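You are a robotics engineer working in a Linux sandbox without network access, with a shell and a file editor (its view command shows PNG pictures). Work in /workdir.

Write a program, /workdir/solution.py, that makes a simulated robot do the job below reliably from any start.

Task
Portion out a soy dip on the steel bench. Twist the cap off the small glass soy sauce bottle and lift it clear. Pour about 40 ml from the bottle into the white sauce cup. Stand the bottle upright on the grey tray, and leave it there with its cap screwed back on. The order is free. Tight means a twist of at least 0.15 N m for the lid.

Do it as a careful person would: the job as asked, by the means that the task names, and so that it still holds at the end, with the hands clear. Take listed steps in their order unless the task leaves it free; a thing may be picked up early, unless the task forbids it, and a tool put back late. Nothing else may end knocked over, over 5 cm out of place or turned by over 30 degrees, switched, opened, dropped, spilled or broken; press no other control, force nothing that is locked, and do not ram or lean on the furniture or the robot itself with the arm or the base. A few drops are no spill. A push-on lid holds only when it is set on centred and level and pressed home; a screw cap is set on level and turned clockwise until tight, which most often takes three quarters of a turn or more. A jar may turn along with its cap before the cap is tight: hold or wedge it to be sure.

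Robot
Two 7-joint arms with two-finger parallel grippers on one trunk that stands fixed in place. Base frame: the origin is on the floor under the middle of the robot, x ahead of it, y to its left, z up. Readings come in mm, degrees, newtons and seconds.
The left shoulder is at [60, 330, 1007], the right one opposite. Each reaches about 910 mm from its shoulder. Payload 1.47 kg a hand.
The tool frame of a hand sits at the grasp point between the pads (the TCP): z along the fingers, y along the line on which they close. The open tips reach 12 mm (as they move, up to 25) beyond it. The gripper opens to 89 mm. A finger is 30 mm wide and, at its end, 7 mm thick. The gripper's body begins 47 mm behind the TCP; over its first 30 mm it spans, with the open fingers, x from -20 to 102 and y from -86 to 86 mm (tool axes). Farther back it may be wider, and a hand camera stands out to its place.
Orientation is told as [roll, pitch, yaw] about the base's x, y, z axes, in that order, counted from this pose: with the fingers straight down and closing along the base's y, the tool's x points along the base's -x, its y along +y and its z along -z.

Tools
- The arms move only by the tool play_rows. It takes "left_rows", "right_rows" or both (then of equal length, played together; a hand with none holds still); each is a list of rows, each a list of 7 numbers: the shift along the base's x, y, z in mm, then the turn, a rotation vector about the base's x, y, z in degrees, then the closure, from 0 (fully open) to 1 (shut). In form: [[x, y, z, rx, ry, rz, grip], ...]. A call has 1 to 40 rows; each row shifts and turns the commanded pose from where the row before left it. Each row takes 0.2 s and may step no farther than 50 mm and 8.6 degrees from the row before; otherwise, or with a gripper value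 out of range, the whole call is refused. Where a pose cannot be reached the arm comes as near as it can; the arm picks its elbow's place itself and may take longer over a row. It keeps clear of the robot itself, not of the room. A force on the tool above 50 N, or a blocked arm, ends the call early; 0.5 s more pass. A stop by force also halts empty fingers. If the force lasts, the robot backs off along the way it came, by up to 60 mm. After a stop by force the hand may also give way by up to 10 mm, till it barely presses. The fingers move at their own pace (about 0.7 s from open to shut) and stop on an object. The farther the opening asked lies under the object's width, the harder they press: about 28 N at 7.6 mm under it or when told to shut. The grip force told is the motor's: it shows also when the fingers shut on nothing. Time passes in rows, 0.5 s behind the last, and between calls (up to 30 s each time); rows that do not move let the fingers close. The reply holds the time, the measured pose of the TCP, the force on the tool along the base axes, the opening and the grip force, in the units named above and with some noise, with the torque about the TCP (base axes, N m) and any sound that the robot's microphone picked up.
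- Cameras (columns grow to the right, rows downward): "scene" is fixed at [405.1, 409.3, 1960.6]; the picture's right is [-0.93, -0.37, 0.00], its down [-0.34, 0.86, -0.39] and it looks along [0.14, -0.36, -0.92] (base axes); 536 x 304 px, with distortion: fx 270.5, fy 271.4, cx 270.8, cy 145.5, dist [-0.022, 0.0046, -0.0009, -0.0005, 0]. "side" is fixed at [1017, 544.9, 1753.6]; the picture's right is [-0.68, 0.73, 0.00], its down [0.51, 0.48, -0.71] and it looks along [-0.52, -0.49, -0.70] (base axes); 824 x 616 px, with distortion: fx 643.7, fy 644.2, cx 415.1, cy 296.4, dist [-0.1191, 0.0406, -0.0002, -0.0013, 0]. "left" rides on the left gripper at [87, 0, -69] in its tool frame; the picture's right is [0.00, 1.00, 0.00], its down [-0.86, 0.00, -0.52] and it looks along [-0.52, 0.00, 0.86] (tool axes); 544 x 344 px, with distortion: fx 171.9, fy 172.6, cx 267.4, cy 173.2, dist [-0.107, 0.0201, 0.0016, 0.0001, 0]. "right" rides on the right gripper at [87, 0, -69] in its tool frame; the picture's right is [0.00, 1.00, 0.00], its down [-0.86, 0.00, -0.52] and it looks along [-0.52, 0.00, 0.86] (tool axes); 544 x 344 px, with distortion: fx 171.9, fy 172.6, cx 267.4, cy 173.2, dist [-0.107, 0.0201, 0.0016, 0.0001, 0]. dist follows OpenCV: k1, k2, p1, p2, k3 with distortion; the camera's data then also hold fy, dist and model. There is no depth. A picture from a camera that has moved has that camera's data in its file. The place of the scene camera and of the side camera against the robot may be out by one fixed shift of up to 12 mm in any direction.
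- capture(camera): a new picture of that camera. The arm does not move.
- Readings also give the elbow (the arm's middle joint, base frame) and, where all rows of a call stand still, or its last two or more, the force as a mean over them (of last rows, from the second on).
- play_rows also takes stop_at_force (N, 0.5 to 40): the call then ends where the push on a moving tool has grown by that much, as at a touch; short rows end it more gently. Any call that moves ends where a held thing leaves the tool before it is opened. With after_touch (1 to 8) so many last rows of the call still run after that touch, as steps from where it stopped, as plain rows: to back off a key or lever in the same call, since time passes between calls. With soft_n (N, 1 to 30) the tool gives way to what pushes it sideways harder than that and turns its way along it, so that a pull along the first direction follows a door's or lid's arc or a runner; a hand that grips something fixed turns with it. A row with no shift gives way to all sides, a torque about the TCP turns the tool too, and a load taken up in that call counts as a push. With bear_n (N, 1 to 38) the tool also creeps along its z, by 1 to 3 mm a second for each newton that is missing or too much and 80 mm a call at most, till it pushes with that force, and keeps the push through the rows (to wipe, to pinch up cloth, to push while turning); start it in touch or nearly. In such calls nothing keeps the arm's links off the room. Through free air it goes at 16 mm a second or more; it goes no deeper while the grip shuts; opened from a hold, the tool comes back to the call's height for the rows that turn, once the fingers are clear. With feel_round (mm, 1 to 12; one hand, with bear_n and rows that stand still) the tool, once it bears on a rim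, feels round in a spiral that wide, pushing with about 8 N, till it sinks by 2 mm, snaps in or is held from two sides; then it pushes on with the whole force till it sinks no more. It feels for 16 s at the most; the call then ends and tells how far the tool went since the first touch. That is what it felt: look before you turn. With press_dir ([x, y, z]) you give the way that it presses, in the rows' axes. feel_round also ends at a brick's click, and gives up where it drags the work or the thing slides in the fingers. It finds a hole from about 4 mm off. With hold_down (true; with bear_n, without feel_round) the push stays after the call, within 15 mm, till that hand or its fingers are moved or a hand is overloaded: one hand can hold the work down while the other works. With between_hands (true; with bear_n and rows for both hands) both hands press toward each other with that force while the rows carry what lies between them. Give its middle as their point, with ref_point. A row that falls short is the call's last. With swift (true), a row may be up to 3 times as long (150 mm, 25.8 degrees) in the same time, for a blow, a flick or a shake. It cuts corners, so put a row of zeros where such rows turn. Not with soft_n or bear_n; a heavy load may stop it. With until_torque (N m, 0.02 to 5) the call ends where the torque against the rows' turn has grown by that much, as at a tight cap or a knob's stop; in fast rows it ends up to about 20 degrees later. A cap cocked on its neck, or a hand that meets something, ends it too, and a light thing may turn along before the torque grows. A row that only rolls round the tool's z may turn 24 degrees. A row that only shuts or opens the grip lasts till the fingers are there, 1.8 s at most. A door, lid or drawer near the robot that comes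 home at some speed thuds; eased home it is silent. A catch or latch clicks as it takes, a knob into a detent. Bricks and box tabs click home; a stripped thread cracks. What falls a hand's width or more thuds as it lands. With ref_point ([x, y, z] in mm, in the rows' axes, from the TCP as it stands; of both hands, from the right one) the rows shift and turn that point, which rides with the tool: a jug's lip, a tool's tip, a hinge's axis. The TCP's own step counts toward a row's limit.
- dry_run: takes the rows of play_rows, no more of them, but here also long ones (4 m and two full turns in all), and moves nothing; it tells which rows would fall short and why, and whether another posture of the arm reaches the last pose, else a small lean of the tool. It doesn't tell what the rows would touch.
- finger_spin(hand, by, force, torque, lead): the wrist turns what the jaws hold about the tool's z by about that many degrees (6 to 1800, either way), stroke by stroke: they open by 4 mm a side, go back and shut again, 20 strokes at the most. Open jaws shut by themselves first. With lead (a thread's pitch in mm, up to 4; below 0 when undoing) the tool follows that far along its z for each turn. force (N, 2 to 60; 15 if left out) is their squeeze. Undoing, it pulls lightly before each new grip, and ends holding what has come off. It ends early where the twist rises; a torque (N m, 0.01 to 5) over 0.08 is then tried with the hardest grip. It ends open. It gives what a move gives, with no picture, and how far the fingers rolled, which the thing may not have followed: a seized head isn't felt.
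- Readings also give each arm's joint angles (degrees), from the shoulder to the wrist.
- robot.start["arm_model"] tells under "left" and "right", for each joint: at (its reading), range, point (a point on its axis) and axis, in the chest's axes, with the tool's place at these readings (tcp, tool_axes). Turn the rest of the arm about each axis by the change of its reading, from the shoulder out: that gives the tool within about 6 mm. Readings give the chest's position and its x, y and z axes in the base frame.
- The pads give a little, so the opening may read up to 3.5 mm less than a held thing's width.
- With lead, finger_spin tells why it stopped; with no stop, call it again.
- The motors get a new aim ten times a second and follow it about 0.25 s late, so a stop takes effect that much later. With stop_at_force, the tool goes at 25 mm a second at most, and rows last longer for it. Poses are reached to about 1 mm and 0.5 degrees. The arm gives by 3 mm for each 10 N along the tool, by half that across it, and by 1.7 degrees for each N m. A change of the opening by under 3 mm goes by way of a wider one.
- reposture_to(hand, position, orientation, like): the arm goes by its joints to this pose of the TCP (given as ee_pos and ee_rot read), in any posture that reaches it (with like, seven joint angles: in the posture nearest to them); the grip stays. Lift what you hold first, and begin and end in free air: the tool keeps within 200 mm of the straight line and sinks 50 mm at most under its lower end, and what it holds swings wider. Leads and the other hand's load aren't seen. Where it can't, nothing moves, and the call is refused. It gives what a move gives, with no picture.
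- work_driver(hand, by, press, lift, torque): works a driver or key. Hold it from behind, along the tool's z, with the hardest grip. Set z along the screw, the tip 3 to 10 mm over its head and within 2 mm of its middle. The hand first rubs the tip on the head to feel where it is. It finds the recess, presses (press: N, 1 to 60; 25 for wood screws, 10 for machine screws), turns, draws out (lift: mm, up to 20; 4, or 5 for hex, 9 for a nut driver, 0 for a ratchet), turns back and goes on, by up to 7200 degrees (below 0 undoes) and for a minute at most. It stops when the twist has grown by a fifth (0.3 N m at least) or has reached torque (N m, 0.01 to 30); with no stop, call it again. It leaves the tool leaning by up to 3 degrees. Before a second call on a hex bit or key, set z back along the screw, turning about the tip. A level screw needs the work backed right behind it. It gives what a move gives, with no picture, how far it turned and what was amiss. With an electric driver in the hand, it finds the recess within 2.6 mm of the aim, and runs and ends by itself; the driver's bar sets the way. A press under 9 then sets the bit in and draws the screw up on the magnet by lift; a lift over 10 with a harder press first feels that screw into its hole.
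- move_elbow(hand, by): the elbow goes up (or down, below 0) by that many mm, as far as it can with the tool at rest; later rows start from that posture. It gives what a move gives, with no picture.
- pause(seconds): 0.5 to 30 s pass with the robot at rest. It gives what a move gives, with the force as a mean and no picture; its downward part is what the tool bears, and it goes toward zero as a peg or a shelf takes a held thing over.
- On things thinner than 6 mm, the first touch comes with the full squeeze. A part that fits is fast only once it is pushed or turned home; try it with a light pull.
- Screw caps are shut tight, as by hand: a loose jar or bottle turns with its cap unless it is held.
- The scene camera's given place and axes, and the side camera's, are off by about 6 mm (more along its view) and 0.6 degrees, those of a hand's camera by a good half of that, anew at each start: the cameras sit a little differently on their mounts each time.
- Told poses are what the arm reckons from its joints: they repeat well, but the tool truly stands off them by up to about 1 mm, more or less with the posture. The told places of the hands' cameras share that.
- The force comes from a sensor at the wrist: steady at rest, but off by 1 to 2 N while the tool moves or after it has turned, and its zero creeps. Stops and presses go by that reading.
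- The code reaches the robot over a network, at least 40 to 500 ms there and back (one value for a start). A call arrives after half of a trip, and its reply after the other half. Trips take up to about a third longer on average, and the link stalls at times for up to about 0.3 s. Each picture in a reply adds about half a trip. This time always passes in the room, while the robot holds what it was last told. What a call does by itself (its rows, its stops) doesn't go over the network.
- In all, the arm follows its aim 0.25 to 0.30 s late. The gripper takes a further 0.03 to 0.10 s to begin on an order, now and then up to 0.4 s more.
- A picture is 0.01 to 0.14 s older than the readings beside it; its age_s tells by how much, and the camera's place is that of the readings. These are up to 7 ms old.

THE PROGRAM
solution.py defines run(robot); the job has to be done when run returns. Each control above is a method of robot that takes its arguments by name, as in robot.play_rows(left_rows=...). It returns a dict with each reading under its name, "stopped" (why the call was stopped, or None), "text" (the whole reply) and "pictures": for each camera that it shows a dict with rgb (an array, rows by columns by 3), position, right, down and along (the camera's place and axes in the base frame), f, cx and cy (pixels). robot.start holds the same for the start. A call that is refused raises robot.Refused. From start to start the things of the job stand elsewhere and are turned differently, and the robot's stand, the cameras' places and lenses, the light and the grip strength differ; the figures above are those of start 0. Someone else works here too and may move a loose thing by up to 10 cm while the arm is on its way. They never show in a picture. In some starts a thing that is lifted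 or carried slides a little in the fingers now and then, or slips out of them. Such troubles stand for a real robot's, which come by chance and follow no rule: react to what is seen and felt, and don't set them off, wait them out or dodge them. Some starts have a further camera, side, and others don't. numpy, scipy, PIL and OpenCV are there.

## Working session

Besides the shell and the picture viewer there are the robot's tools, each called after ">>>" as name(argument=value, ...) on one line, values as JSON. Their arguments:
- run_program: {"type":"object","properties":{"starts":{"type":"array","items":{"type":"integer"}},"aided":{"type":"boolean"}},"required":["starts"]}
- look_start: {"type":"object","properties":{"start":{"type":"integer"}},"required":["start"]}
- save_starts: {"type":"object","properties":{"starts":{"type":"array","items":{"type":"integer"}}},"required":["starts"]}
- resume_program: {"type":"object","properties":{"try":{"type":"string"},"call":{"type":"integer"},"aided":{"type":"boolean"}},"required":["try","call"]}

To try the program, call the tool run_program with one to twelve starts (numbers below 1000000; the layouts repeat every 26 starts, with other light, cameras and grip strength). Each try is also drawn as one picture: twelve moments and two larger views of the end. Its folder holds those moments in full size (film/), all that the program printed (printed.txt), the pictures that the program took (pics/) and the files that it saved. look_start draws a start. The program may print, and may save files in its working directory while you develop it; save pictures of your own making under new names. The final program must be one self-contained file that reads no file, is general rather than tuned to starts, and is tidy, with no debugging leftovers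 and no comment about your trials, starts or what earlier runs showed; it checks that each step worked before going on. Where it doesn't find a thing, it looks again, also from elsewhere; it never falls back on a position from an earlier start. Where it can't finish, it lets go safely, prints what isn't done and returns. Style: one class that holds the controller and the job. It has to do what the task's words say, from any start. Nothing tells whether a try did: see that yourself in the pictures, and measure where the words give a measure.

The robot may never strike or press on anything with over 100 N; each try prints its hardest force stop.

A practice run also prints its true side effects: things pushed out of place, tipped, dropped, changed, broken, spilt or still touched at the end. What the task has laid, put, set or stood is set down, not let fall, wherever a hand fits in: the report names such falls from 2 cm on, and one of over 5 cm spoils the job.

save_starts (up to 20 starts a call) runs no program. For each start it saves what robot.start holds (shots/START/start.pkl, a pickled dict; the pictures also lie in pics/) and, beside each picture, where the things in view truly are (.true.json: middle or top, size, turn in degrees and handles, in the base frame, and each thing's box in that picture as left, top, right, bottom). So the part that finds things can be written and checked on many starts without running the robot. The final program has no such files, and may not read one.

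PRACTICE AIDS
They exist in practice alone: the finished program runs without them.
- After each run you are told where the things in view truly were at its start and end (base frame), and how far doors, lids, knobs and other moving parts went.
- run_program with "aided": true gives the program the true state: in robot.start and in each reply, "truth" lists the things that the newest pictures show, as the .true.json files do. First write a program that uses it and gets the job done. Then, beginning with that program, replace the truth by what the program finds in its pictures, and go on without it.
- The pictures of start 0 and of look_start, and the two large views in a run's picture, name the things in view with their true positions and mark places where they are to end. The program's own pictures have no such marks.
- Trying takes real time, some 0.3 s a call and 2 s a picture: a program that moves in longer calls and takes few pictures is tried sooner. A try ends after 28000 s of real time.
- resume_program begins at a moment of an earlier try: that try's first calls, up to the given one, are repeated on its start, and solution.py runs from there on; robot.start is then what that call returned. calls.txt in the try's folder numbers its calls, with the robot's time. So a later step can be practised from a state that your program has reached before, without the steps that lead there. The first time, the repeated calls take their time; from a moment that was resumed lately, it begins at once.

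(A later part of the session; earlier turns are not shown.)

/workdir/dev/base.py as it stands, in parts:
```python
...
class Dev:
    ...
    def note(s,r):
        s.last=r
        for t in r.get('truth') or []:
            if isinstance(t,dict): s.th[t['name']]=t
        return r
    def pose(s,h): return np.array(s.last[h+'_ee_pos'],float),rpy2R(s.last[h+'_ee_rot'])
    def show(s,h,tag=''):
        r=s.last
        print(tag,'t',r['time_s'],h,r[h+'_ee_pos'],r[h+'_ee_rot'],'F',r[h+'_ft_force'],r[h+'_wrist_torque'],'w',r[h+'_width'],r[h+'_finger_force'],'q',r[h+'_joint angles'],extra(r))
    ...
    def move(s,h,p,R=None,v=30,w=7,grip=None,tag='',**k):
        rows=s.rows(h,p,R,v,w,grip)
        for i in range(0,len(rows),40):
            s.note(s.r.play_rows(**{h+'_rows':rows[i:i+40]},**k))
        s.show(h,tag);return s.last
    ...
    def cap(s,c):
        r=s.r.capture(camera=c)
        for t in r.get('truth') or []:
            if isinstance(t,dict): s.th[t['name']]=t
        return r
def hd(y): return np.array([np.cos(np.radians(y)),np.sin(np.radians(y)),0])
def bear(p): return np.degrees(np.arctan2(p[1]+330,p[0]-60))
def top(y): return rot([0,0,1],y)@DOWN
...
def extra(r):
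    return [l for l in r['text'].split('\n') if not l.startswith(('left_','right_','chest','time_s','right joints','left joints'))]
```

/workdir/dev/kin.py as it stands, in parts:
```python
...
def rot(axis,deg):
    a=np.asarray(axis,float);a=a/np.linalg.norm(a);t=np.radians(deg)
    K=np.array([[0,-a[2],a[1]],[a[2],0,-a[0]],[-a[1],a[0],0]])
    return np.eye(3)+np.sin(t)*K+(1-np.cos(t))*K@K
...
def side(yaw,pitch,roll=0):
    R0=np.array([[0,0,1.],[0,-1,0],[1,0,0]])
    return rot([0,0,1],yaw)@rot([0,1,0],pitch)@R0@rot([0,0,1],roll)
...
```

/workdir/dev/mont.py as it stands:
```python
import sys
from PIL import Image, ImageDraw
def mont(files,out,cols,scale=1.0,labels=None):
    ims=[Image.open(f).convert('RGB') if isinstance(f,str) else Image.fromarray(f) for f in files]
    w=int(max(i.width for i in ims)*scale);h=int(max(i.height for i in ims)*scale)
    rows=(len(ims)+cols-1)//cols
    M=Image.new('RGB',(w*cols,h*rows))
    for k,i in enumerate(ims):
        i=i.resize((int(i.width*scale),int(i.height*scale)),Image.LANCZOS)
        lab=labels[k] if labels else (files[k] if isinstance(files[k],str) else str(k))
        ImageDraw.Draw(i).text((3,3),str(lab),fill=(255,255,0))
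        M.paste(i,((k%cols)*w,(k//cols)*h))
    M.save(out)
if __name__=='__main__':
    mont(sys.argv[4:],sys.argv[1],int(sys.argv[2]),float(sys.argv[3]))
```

>>> run_program(starts=[0], aided=true)

```text
start 0: the program ran to its end; ended at 57 s after 40 calls; force stops 0; side effects: soy is still touched; soy/cap is still touched; picture: runs/004_start0/film.png
truly, at the start (base frame, mm): soy sauce bottle middle [577.0, 53.0, 1031.0], turned 80.0 degrees; sauce cup middle [633.0, -220.0, 964.0], turned -4.0 degrees; service tray middle [676.0, 302.0, 950.0], turned -90.0 degrees; lid middle [577.0, 53.0, 1117.0], turned 80.0 degrees
truly, at the end (base frame, mm): soy sauce bottle middle [605.0, 289.0, 1036.0], turned 88.0 degrees; sauce cup middle [633.0, -220.0, 964.0], turned -4.0 degrees; service tray middle [676.0, 302.0, 950.0], turned -90.0 degrees; lid middle [604.0, 290.0, 1122.0], turned 88.0 degrees; dish lid middle [875.0, 270.0, 987.0], turned -92.0 degrees; firm tofu block middle [875.0, 270.0, 957.0], turned -92.0 degrees; long dish middle [875.0, 270.0, 958.0], turned -92.0 degrees; long dish middle [995.0, 280.0, 958.0], turned -88.0 degrees
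 3.88] [0.01, -0.7, 0.0] 88.9 R [-0.41, 0.46, -2.53] [-0.05, 0.02, 0.02] 45.1 []
 t 33.5 right [604.6, 290.1, 1105.5] [-1.3, 85.1, -117.6] F [-0.8, 0.2, -2.3] [-0.06, 0.03, -0.02] w 45.1 27.8 q [78.1, 48.1, -50.4, 72.7, 138.7, 36.0, -108.4] []
  mean  35.6 L [-4.84, -0.03, 3.8] [0.01, -0.73, 0.0] 88.9 R [-0.47, 0.4, -2.33] [-0.06, 0.03, 0.01] 45.1 []
 t 37.0 right [605.6, 290.0, 1045.8] [1.8, 84.9, -114.6] F [-0.4, 0.3, -1.8] [-0.11, 0.06, 0.03] w 45.1 27.7 q [77.5, 51.2, -48.5, 75.8, 146.4, 39.0, -116.5] []
  mean  39.1 L [-4.77, -0.03, 3.78] [0.01, -0.72, 0.0] 88.9 R [-0.31, 0.41, -1.73] [-0.08, 0.04, 0.02] 45.1 []
 t 40.4 right [605.4, 290.3, 1045.7] [1.8, 84.9, -114.5] F [0.2, 0.0, -0.2] [0.03, 0.01, 0.01] w 45.1 28.0 q [77.5, 51.2, -48.5, 75.8, 146.4, 39.0, -116.5] ["stopped in row 4 (right hand): the force on the tool changed by as much as was asked; the commanded pose now lies on the row's line, as far along as the tool got"]
  mean  42.5 L [-4.7, -0.08, 3.74] [0.03, -0.7, 0.0] 88.9 R [0.2, -0.02, -0.14] [0.04, 0.01, 0.01] 45.1 []
{'name': 'lid', 'centre': [605.0, 290.0, 1122.0], 'size': [28.0, 28.0, 18.0], 'yaw': 88.0, 'tilt': 0, 'foot_top_z': [1112.0, 1131.0]} {'name': 'soy sauce bottle', 'centre': [605.0, 289.0, 1036.0], 'size': [46.0, 46.0, 183.0], 'yaw': 88.0, 'tilt': 0, 'foot_top_z': [944.0, 1127.0]}
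 t 45.3 left [574.7, 290.2, 1222.2] [0.0, -0.1, 149.8] F [-6.3, -0.1, 5.5] [0.01, -0.95, 0.0] w 88.9 0.0 q [22.8, 24.8, -34.5, 43.0, 15.1, 115.4, -32.7] []
 t 46.8 left [605.0, 290.0, 1167.4] [0.1, 0.3, 150.3] F [-6.2, 0.1, 5.6] [0.01, -0.95, 0.02] w 88.9 0.1 q [25.8, 23.2, -34.1, 56.5, 13.3, 103.4, -32.5] []
 t 48.5 left [604.9, 290.8, 1129.7] [0.1, -0.1, 150.1] F [-5.5, 2.4, 6.2] [-0.06, -0.94, -0.01] w 88.4 0.1 q [28.9, 19.4, -33.8, 68.3, 10.7, 95.4, -32.2] []
 t 49.3 left [604.9, 290.7, 1129.7] [0.1, 0.0, 150.0] F [-5.6, 2.4, 6.0] [-0.06, -0.95, -0.01] w 88.4 0.1 q [29.0, 19.3, -33.8, 68.4, 10.7, 95.3, -32.3] []
  mean  51.7 L [-5.6, 2.46, 6.09] [-0.04, -0.95, 0.0] 88.4 R [-0.77, -2.44, -1.01] [0.32, -0.12, 0.0] 45.1 []
grip t 52.9 left [605.2, 289.1, 1130.0] [-0.1, 0.0, 149.9] F [-6.2, 0.2, 5.2] [-0.02, -0.93, 0.01] w 40.0 0.2 q [29.1, 19.4, -33.7, 68.2, 10.5, 95.4, -32.2] []
grip t 54.1 left [605.3, 289.2, 1130.1] [-0.1, 0.0, 149.9] F [-6.0, 0.3, 5.3] [0.0, -0.95, 0.01] w 27.3 27.8 q [29.1, 19.4, -33.7, 68.2, 10.5, 95.4, -32.2] []
  mean  56.2 L [-5.91, 0.24, 5.42] [0.0, -0.94, -0.01] 27.3 R [-0.76, -0.01, -0.55] [0.08, 0.02, -0.01] 45.1 []
```

```bash
cd /workdir; head -22 runs/004_start0/printed.txt | cut -c1-230; P=runs/004_start0/pics; python3 dev/mont.py v/a.png 3 1 $(ls $P/*.png | grep -v '000_\|side'); cp $(ls $P/*side.png | tail -1) v/b.png
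```

```text
 t 3.2 left [400.1, 329.9, 1300.6] [-0.1, 0.1, 89.9] F [-4.7, 0.0, 3.9] [0.0, -0.71, 0.01] w 88.9 0.1 q [36.7, -9.8, -29.0, 67.2, -5.4, 121.1, -84.8] []
 t 5.6 right [400.1, -300.0, 1300.3] [0.1, 0.0, -0.1] F [0.0, 0.0, 0.1] [-0.02, -0.01, -0.01] w 88.9 0.0 q [28.2, -8.5, -18.7, 67.0, -3.1, 121.0, -171.9] []
[  97.32  -30.82  -54.17  105.38  112.24  -25.55 -135.  ] 0.284564792949595
repost t 10.0 right [600.6, -169.8, 1250.0] [0.8, 75.2, -151.2] F [-0.6, 0.5, 0.0] [-0.09, 0.01, -0.01] w 88.9 0.1 q [98.0, -31.5, -54.0, 106.2, 109.3, -26.0, -132.6] []
 t 12.2 right [512.5, -37.0, 1177.5] [-1.4, 74.7, -126.8] F [-0.2, 0.2, 0.0] [-0.05, 0.02, 0.05] w 88.9 0.0 q [111.7, -45.2, -54.6, 119.9, 107.7, -19.6, -141.1] []
 t 14.0 right [536.8, -4.8, 1028.2] [2.9, 84.8, -122.8] F [-0.8, -0.1, -0.7] [0.01, -0.01, 0.03] w 88.9 0.0 q [90.9, -3.5, -64.2, 135.6, 139.4, 44.4, -155.0] []
 t 15.9 right [576.4, 53.9, 1028.4] [-1.9, 85.2, -127.3] F [-0.5, 0.1, 0.0] [-0.06, 0.03, 0.03] w 88.9 0.0 q [89.1, 17.9, -61.8, 124.3, 145.0, 51.0, -141.0] []
 t 16.8 right [577.4, 52.9, 1028.2] [-2.3, 85.2, -127.8] F [-0.4, 0.3, 0.1] [-0.07, 0.03, 0.04] w 88.9 0.1 q [88.9, 18.0, -61.8, 124.2, 144.9, 51.2, -140.7] []
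  mean  18.9 L [-4.75, -0.14, 3.87] [0.05, -0.71, 0.0] 88.9 R [-0.44, 0.36, 0.05] [-0.08, 0.04, 0.01] 88.9 []
grip t 20.8 right [577.2, 52.9, 1028.5] [1.7, 85.1, -123.8] F [-0.4, 0.3, 2.8] [-0.1, 0.05, 0.02] w 45.1 27.2 q [89.0, 17.9, -61.9, 124.2, 144.8, 50.9, -141.1] []
  mean  23.1 L [-4.76, -0.08, 3.91] [0.02, -0.72, 0.01] 88.9 R [-0.29, 0.27, 2.84] [-0.12, 0.07, 0.02] 45.1 []
 t 24.5 right [576.6, 53.1, 1047.2] [1.7, 85.0, -123.7] F [-0.4, 0.3, -2.6] [-0.03, 0.02, 0.03] w 45.1 28.4 q [90.3, 14.7, -62.6, 123.2, 142.8, 47.5, -140.9] []
  mean  26.6 L [-4.74, -0.03, 3.76] [0.0, -0.69, 0.01] 88.9 R [-0.45, 0.38, -2.57] [-0.05, 0.03, 0.04] 45.1 []
 t 28.2 right [576.7, 52.8, 1108.4] [1.4, 85.1, -124.1] F [-0.5, 0.4, -2.4] [-0.05, 0.02, 0.02] w 45.1 27.5 q [93.2, 5.7, -62.9, 118.4, 135.8, 36.4, -138.8] []
  mean  30.3 L [-4.71, 0.01, 3.88] [0.01, -0.7, 0.0] 88.9 R [-0.41, 0.46, -2.53] [-0.05, 0.02, 0.02] 45.1 []
 t 33.5 right [604.6, 290.1, 1105.5] [-1.3, 85.1, -117.6] F [-0.8, 0.2, -2.3] [-0.06, 0.03, -0.02] w 45.1 27.8 q [78.1, 48.1, -50.4, 72.7, 138.7, 36.0, -108.4] []
  mean  35.6 L [-4.84, -0.03, 3.8] [0.01, -0.73, 0.0] 88.9 R [-0.47, 0.4, -2.33] [-0.06, 0.03, 0.01] 45.1 []
 t 37.0 right [605.6, 290.0, 1045.8] [1.8, 84.9, -114.6] F [-0.4, 0.3, -1.8] [-0.11, 0.06, 0.03] w 45.1 27.7 q [77.5, 51.2, -48.5, 75.8, 146.4, 39.0, -116.5] []
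  mean  39.1 L [-4.77, -0.03, 3.78] [0.01, -0.72, 0.0] 88.9 R [-0.31, 0.41, -1.73] [-0.08, 0.04, 0.02] 45.1 []
 t 40.4 right [605.4, 290.3, 1045.7] [1.8, 84.9, -114.5] F [0.2, 0.0, -0.2] [0.03, 0.01, 0.01] w 45.1 28.0 q [77.5, 51.2, -48.5, 75.8, 146.4, 39.0, -116.5] ["stopped in row 4 (right hand): the force on the tool changed by as much 
  mean  42.5 L [-4.7, -0.08, 3.74] [0.03, -0.7, 0.0] 88.9 R [0.2, -0.02, -0.14] [0.04, 0.01, 0.01] 45.1 []
{'name': 'lid', 'centre': [605.0, 290.0, 1122.0], 'size': [28.0, 28.0, 18.0], 'yaw': 88.0, 'tilt': 0, 'foot_top_z': [1112.0, 1131.0]} {'name': 'soy sauce bottle', 'centre': [605.0, 289.0, 1036.0], 'size': [46.0, 46.0, 183.0], 'yaw
```

View /workdir/v/a.png

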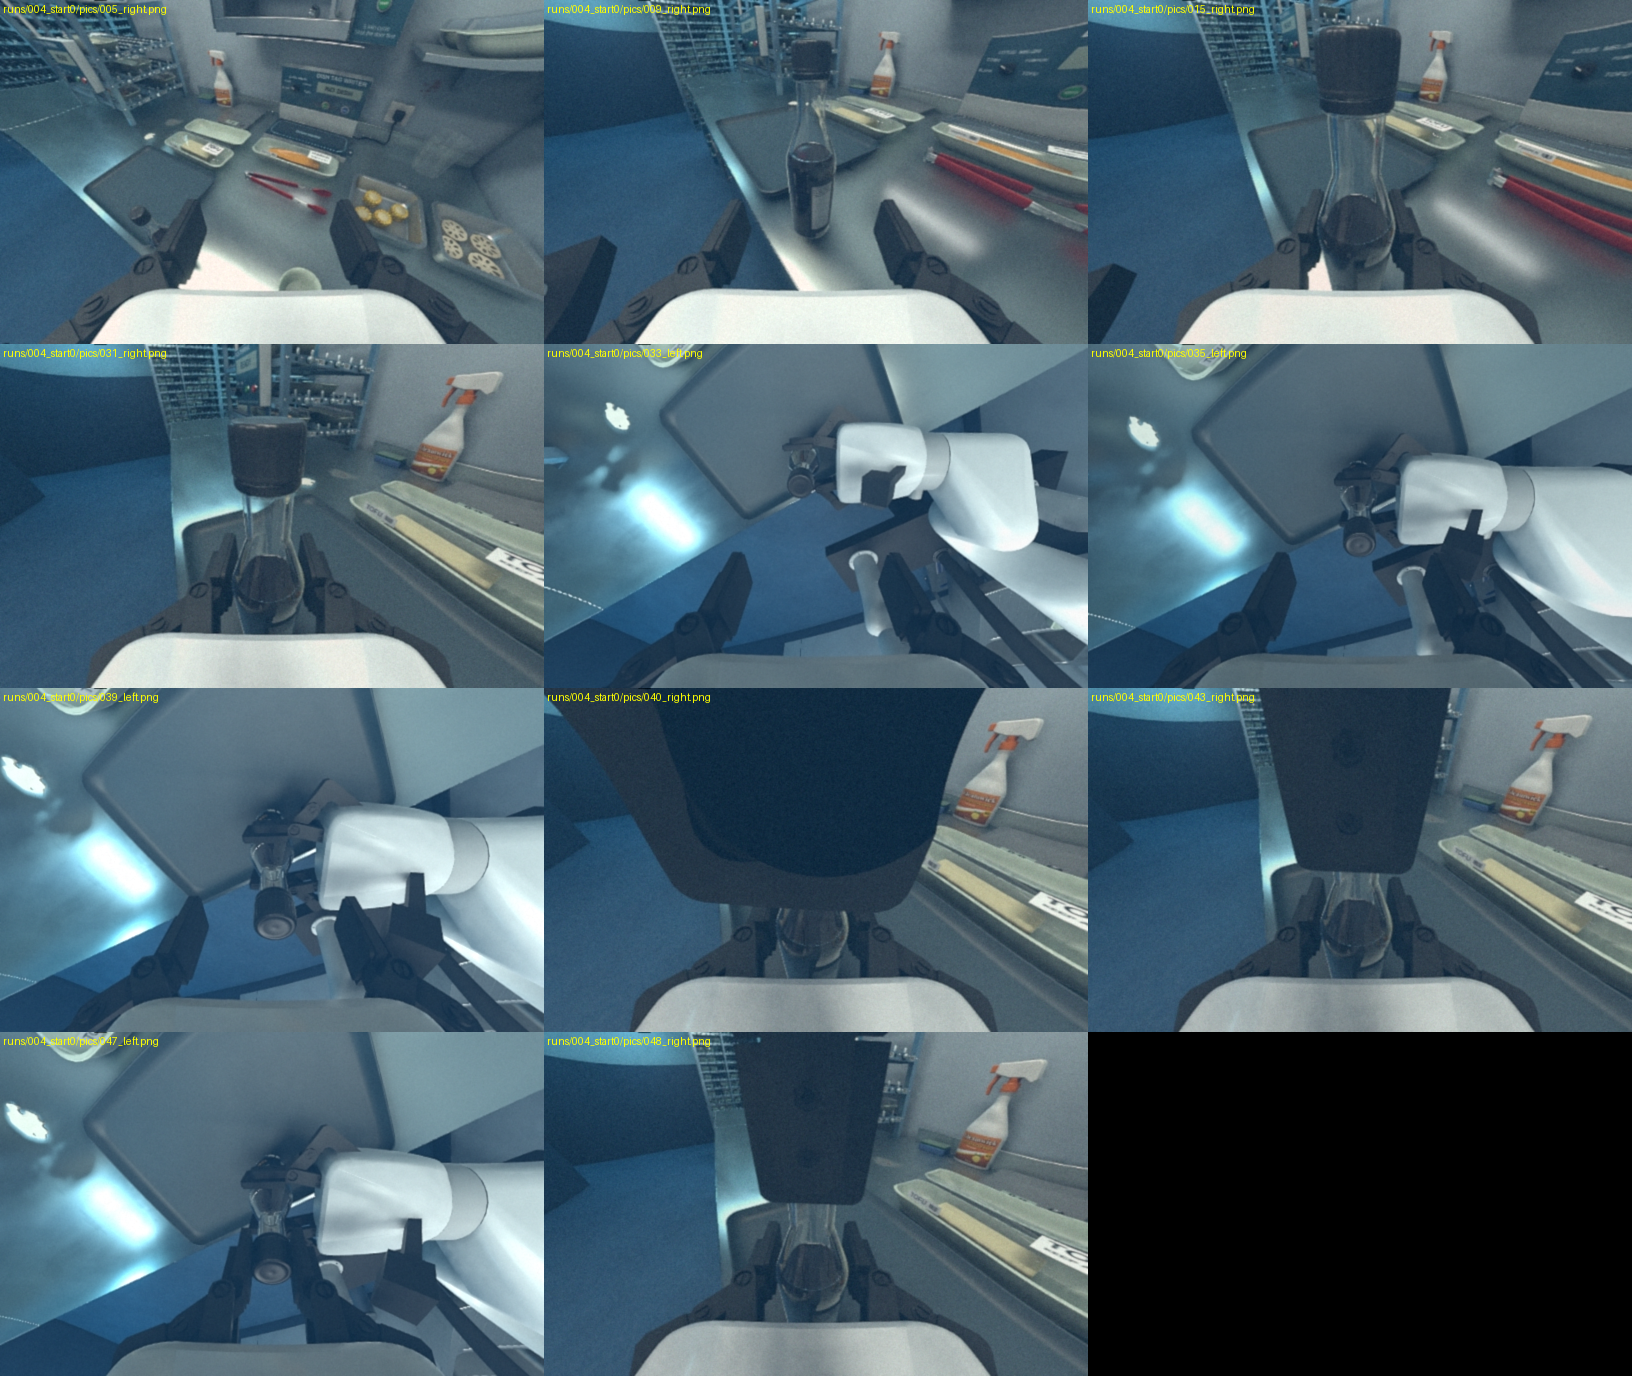

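View /workdir/v/b.png

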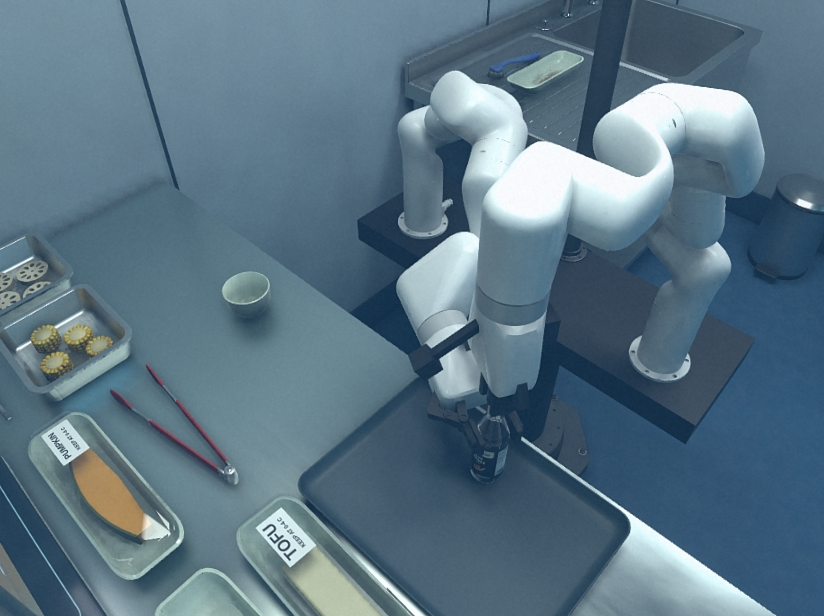

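```bash
cd /workdir; tail -12 runs/004_start0/calls.txt | cut -c1-200; cat >> dev/base.py <<'E'
def tr(d,*names):
    for n in names or ('lid','soy sauce bottle'):
        t=d.th.get(n)
        if t: print('     true',n[:5],t['centre'],'yaw',t['yaw'],'tilt',t['tilt'],t['foot_top_z'],{k:v for k,v in t.items() if k not in('name','centre','yaw','tilt','foot_top_z','size')} or '',end='')
    print()
E
cat > dev/e3.py <<'E'
def run(robot):
    d=Dev(robot);tr(d)
    r=robot.finger_spin(hand='left',by=-120,force=30,lead=-3);d.note(r);d.show('left');print(r['text'].split('\n')[-6:]);tr(d)
    for i in range(4):
        r=robot.finger_spin(hand='left',by=-120,force=30,lead=-3);d.note(r);d.show('left');tr(d);print(r['right_ft_force'],r['right_wrist_torque'])
        if 'off' in r['text']:break
    d.cap('right')
    p,R=d.pose('left')
    d.move('left',p+[0,0,25],v=3,stop_at_force=6);tr(d);d.cap('right');d.cap('left')
    d.move('left',p+[0,0,25],top(64));tr(d);d.cap('right');d.cap('left')
    d.move('left',p+[0,0,45],top(64));tr(d);d.cap('right')
    d.move('left',p+[0,0,45],top(154));tr(d);d.cap('left')
E
cat dev/kin.py dev/base.py dev/e3.py > solution.py
```

```text
29 48.5 s play_rows
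30 49.3 s play_rows
31 49.4 s capture
32 49.5 s capture
33 51.7 s pause
34 52.9 s play_rows
35 53.0 s capture
36 54.1 s play_rows
37 56.2 s pause
38 56.3 s capture
39 56.4 s capture
40 56.5 s capture
```

>>> resume_program(try="004_start0", call=37, aided=true)

```text
start 0: the program ran to its end; ended at 121 s after 14 calls; force stops 0; side effects: soy is still touched; soy/cap is still touched; picture: runs/005_start0/film.png
truly, at the start (base frame, mm): soy sauce bottle middle [577.0, 53.0, 1031.0], turned 80.0 degrees; sauce cup middle [633.0, -220.0, 964.0], turned -4.0 degrees; service tray middle [676.0, 302.0, 950.0], turned -90.0 degrees; lid middle [577.0, 53.0, 1117.0], turned 80.0 degrees
truly, at the end (base frame, mm): soy sauce bottle middle [605.0, 290.0, 1037.0], turned 88.0 degrees; sauce cup middle [633.0, -220.0, 964.0], turned -4.0 degrees; service tray middle [676.0, 302.0, 950.0], turned -90.0 degrees; lid middle [604.0, 288.0, 1154.0], turned 142.0 degrees; dish lid middle [875.0, 270.0, 987.0], turned -92.0 degrees; firm tofu block middle [875.0, 270.0, 957.0], turned -92.0 degrees; long dish middle [875.0, 270.0, 958.0], turned -92.0 degrees; long dish middle [995.0, 280.0, 958.0], turned -88.0 degrees
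0, 1036.0] yaw 88.0 tilt 0 [944.0, 1127.0] 
 t 91.7 left [605.0, 289.7, 1132.5] [-0.1, -0.2, -30.7] F [-1.8, 0.5, 1.5] [-0.07, -0.27, 0.0] w 40.7 0.0 q [39.9, 23.0, -51.0, 67.6, 18.0, 97.0, 142.9] ['fingers rolled: -120.0', 'strokes: 2']
     true lid [605.0, 290.0, 1126.0] yaw -31.0 tilt 0 [1117.0, 1135.0]      true soy s [605.0, 290.0, 1037.0] yaw 88.0 tilt 0 [945.0, 1129.0] 
[-0.2, 0.0, -2.5] [0.01, -0.01, -0.03]
 t 113.1 left [604.9, 289.2, 1138.9] [-0.1, -0.2, -30.6] F [-1.7, 0.3, 1.5] [-0.03, -0.25, 0.0] w 27.3 27.9 q [35.7, 22.1, -45.0, 65.8, 15.8, 97.8, 144.5] ['fingers rolled: -120.0', 'strokes: 2', 'stopped: it has come off its thread and is still held']
     true lid [605.0, 289.0, 1131.0] yaw 89.0 tilt 0 [1122.0, 1140.0]      true soy s [605.0, 290.0, 1037.0] yaw 88.0 tilt 0 [945.0, 1129.0] 
[0.1, 0.0, -2.4] [0.01, 0.0, 0.0]
 t 115.7 left [604.7, 289.5, 1163.7] [-0.1, -0.2, -30.6] F [0.0, 0.0, -0.1] [0.02, 0.0, 0.0] w 27.3 27.9 q [32.1, 24.8, -44.3, 57.4, 17.8, 103.6, 144.2] []
     true lid [605.0, 289.0, 1156.0] yaw 89.0 tilt 0 [1147.0, 1165.0]      true soy s [605.0, 289.0, 1037.0] yaw 88.0 tilt 0 [945.0, 1129.0] 
 t 118.4 left [604.3, 288.2, 1163.2] [0.0, -0.1, 21.5] F [2.8, -0.1, -2.6] [0.01, 0.42, -0.01] w 27.3 27.9 q [36.0, 63.3, -127.5, 52.1, 88.3, 134.7, 175.4] ['left hand out of reach, approached as far as the arm can: row 9 (row 9: joint 7 at its end (1 is at the shoulder); short by 1.0 mm and 6.0 degrees)']
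     true lid [604.0, 288.0, 1156.0] yaw 141.0 tilt 0 [1147.0, 1165.0]      true soy s [605.0, 289.0, 1037.0] yaw 88.0 tilt 0 [945.0, 1129.0] 
 t 119.5 left [604.0, 289.3, 1162.5] [0.0, -0.1, 21.5] F [2.9, 0.1, -2.6] [-0.01, 0.42, -0.01] w 27.3 28.4 q [36.2, 63.5, -127.5, 52.6, 88.1, 134.6, 175.1] ['left hand out of reach, approached as far as the arm can: row 1 (row 1: joint 7 at its end (1 is at the shoulder); short by 4.0 mm and 6.0 degrees)']
     true lid [604.0, 289.0, 1155.0] yaw 141.0 tilt 0 [1146.0, 1164.0]      true soy s [605.0, 289.0, 1037.0] yaw 88.0 tilt 0 [945.0, 1129.0] 
 t 120.5 left [603.5, 287.7, 1161.1] [0.5, -0.1, 22.0] F [2.8, 0.0, -2.6] [-0.01, 0.42, -0.01] w 27.3 27.3 q [36.4, 63.7, -127.7, 52.6, 87.7, 134.6, 175.6] ['left hand out of reach, approached as far as the arm can: row 1 (row 1: joint 7 at its end (1 is at the shoulder); short by 2.0 mm and 7.0 degrees)']
     true lid [604.0, 288.0, 1154.0] yaw 142.0 tilt 1 [1145.0, 1163.0]      true soy s [605.0, 290.0, 1037.0] yaw 88.0 tilt 0 [945.0, 1129.0]
```

```bash
cd /workdir; tail -14 runs/005_start0/calls.txt | cut -c1-200; cat > dev/e4.py <<'E'
def weigh(d,tag=''):
    a=d.note(d.r.pause(seconds=1.5))
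    b=d.note(d.r.play_rows(right_rows=[[0,0,0,0,0,0,1]]*6,stop_at_force=20))
    print('  W',tag,b['time_s'],a['right_mean force'],b['right_mean force'],b['right_wrist_torque'],b['right_width'],extra(a),extra(b));tr(d,'soy sauce bottle');return -b['right_mean force'][2]
def run(robot):
    d=Dev(robot);tr(d)
    p,R=d.pose('left');d.move('left',[560,330,1230]);d.move('left',[480,400,1270])
    p,R=d.pose('right');d.move('right',p+[0,0,60],v=10);w0=weigh(d)
    c=np.array([633,-220,988.]);yc=bear(c)+15;a=hd(yc)
    def pour(t,h):
        R=rot(a,t)@side(yc,5);ax=rot(a,t)@[0,0,1]
        R=rot(ax,-30*min(1,t/60))@R
        return c+[0,0,h]-ax*82+np.cross([0,0,1],a)*8,R
    d.move('right',[680,-30,1110],side(35,5),v=20);weigh(d)
    d.move('right',*pour(0,200),v=20);weigh(d);d.cap('right')
    d.move('right',*pour(35,130),v=12,w=4);weigh(d);d.cap('right')
    d.move('right',*pour(60,70),v=12,w=3);weigh(d);d.cap('right')
    d.move('right',*pour(68,40),v=8,w=2);w0=weigh(d);d.cap('right');d.cap('side')
    for t in range(70,95):
        d.move('right',*pour(t,36),v=3,w=0.5);w=weigh(d,t)
        if w<w0-0.04:
            d.cap('right');d.cap('side');w=weigh(d,t)
        if w<w0-0.42:break
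    d.move('right',*pour(65,50),v=8,w=3);weigh(d);d.cap('right')
    d.move('right',*pour(35,130),v=12,w=4);weigh(d);d.cap('right')
    d.move('right',*pour(0,200),v=20);weigh(d);d.cap('right');d.cap('side')
    print(d.th['sauce cup'])
E
cat dev/kin.py dev/base.py dev/e4.py > solution.py
```

```text
38 74.1 s finger_spin
39 91.7 s finger_spin
40 113.1 s finger_spin
41 113.2 s capture
42 115.7 s play_rows
43 115.7 s capture
44 115.9 s capture
45 118.4 s play_rows
46 118.5 s capture
47 118.6 s capture
48 119.5 s play_rows
49 119.6 s capture
50 120.5 s play_rows
51 120.5 s capture
```

>>> resume_program(try="005_start0", call=42, aided=true)

```text
start 0: the program ran to its end; ended at 306 s after 113 calls; force stops 0; side effects: soy is still touched; soy/cap is still touched; picture: runs/006_start0/film.png
truly, at the start (base frame, mm): soy sauce bottle middle [577.0, 53.0, 1031.0], turned 80.0 degrees; sauce cup middle [633.0, -220.0, 964.0], turned -4.0 degrees; service tray middle [676.0, 302.0, 950.0], turned -90.0 degrees; lid middle [577.0, 53.0, 1117.0], turned 80.0 degrees
truly, at the end (base frame, mm): soy sauce bottle middle [629.0, -213.0, 1094.0], turned 41.0 degrees; sauce cup middle [645.0, -241.0, 964.0], turned -4.0 degrees; service tray middle [676.0, 302.0, 950.0], turned -90.0 degrees; lid middle [480.0, 401.0, 1264.0], turned 91.0 degrees; corn cob piece middle [874.0, -307.0, 957.0], turned -90.0 degrees; tongs middle [880.0, -85.0, 955.0], turned -87.0 degrees; corn cob piece middle [888.0, -358.0, 957.0], turned -53.0 degrees; corn pan middle [910.0, -355.0, 965.0], turned -90.0 degrees; corn cob piece middle [944.0, -328.0, 957.0], turned -16.0 degrees; corn cob piece middle [930.0, -402.0, 957.0], turned 21.0 degrees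; dish lid middle [1000.0, -60.0, 987.0], turned -89.0 degrees; pumpkin slice middle [999.0, -60.0, 956.0], turned -89.0 degrees; long dish middle [1000.0, -60.0, 958.0], turned -89.0 degrees; lotus root slice middle [888.0, -531.0, 949.0], turned -90.0 degrees
0.07, -0.02, -0.01] 44.0 [] []
     true soy s [588.0, -130.0, 1024.0] yaw 21.0 tilt 87 [992.0, 1057.0] 
 t 267.4 right [594.4, -139.4, 1025.0] [-60.1, -3.4, 120.3] F [0.3, 0.0, -1.8] [-0.06, 0.01, 0.02] w 44.0 24.4 q [-70.4, 16.7, 95.9, 117.9, 146.9, -5.0, -70.6] []
  W 91 271.3 [0.1, -0.1, -1.76] [-0.03, 0.05, -1.84] [-0.06, -0.03, -0.01] 44.0 [] []
     true soy s [589.0, -130.0, 1026.0] yaw 21.0 tilt 88 [994.0, 1057.0] 
 t 272.7 right [592.7, -138.7, 1027.1] [-60.3, -4.9, 119.8] F [-0.1, 0.1, -1.8] [-0.05, -0.03, -0.01] w 44.0 24.1 q [-71.4, 17.2, 97.0, 118.0, 147.5, -5.1, -70.1] []
  W 92 276.6 [-0.15, 0.02, -1.95] [0.03, 0.01, -1.72] [-0.06, -0.02, 0.0] 44.0 [] []
     true soy s [588.0, -129.0, 1028.0] yaw 21.0 tilt 89 [999.0, 1057.0] 
 t 277.6 right [594.3, -139.3, 1027.6] [-60.4, -5.3, 120.3] F [0.2, -0.5, -1.9] [0.0, -0.02, 0.06] w 44.0 24.3 q [-70.4, 18.6, 96.3, 117.5, 146.6, -5.6, -70.2] []
  W 93 281.6 [0.01, -0.02, -1.79] [0.0, -0.04, -1.64] [-0.03, -0.02, 0.01] 44.0 [] []
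     true soy s [589.0, -129.0, 1029.0] yaw 21.0 tilt 90 [1001.0, 1058.0] 
 t 282.8 right [593.3, -139.4, 1030.1] [-60.0, -6.4, 120.3] F [0.0, 0.0, -1.6] [-0.05, -0.01, 0.01] w 44.0 24.6 q [-70.2, 20.1, 96.6, 116.9, 146.3, -7.0, -69.9] []
  W 94 286.7 [0.05, 0.07, -1.68] [-0.03, -0.02, -1.61] [-0.04, -0.02, 0.0] 44.0 [] []
     true soy s [588.0, -130.0, 1031.0] yaw 22.0 tilt 91 [1002.0, 1061.0] 
 t 289.4 right [597.8, -146.5, 1004.1] [-58.6, 21.9, 120.6] F [0.7, 0.4, 1.5] [0.17, 0.04, -0.03] w 44.0 24.5 q [-69.9, -11.1, 91.5, 122.7, 152.5, 4.4, -76.2] []
  W  293.3 [0.53, 0.2, 2.63] [0.32, 0.16, 2.63] [0.27, 0.06, -0.02] 44.0 [] []
     true soy s [593.0, -138.0, 1000.0] yaw 15.0 tilt 63 [934.0, 1066.0] 
 t 295.9 right [609.1, -169.9, 1050.0] [-65.8, 53.6, 123.7] F [-0.3, 0.1, -2.0] [-0.06, -0.08, -0.03] w 44.0 24.5 q [-63.8, -35.1, 78.1, 131.3, 156.2, 24.3, -91.1] []
  W  299.8 [-0.2, 0.18, -1.7] [0.01, 0.0, -1.59] [-0.03, -0.01, 0.01] 44.0 [] []
     true soy s [606.0, -164.0, 1041.0] yaw 21.0 tilt 33 [951.0, 1131.0] 
 t 301.8 right [629.5, -212.5, 1105.2] [0.8, 84.9, -153.6] F [0.3, -0.2, -1.7] [-0.01, -0.02, 0.04] w 44.0 24.2 q [-73.5, -40.7, 70.9, 135.6, 142.8, 54.3, -114.9] []
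  W  305.7 [0.05, -0.07, -1.73] [0.02, -0.01, -1.53] [-0.01, 0.02, 0.0] 44.0 [] []
     true soy s [629.0, -213.0, 1094.0] yaw 41.0 tilt 5 [1001.0, 1188.0] 
{'name': 'sauce cup', 'centre': [645.0, -241.0, 964.0], 'size': [82.0, 80.0, 48.0], 'yaw': -4.0, 'tilt': 0, 'foot_top_z': [940.0, 988.0]}
```

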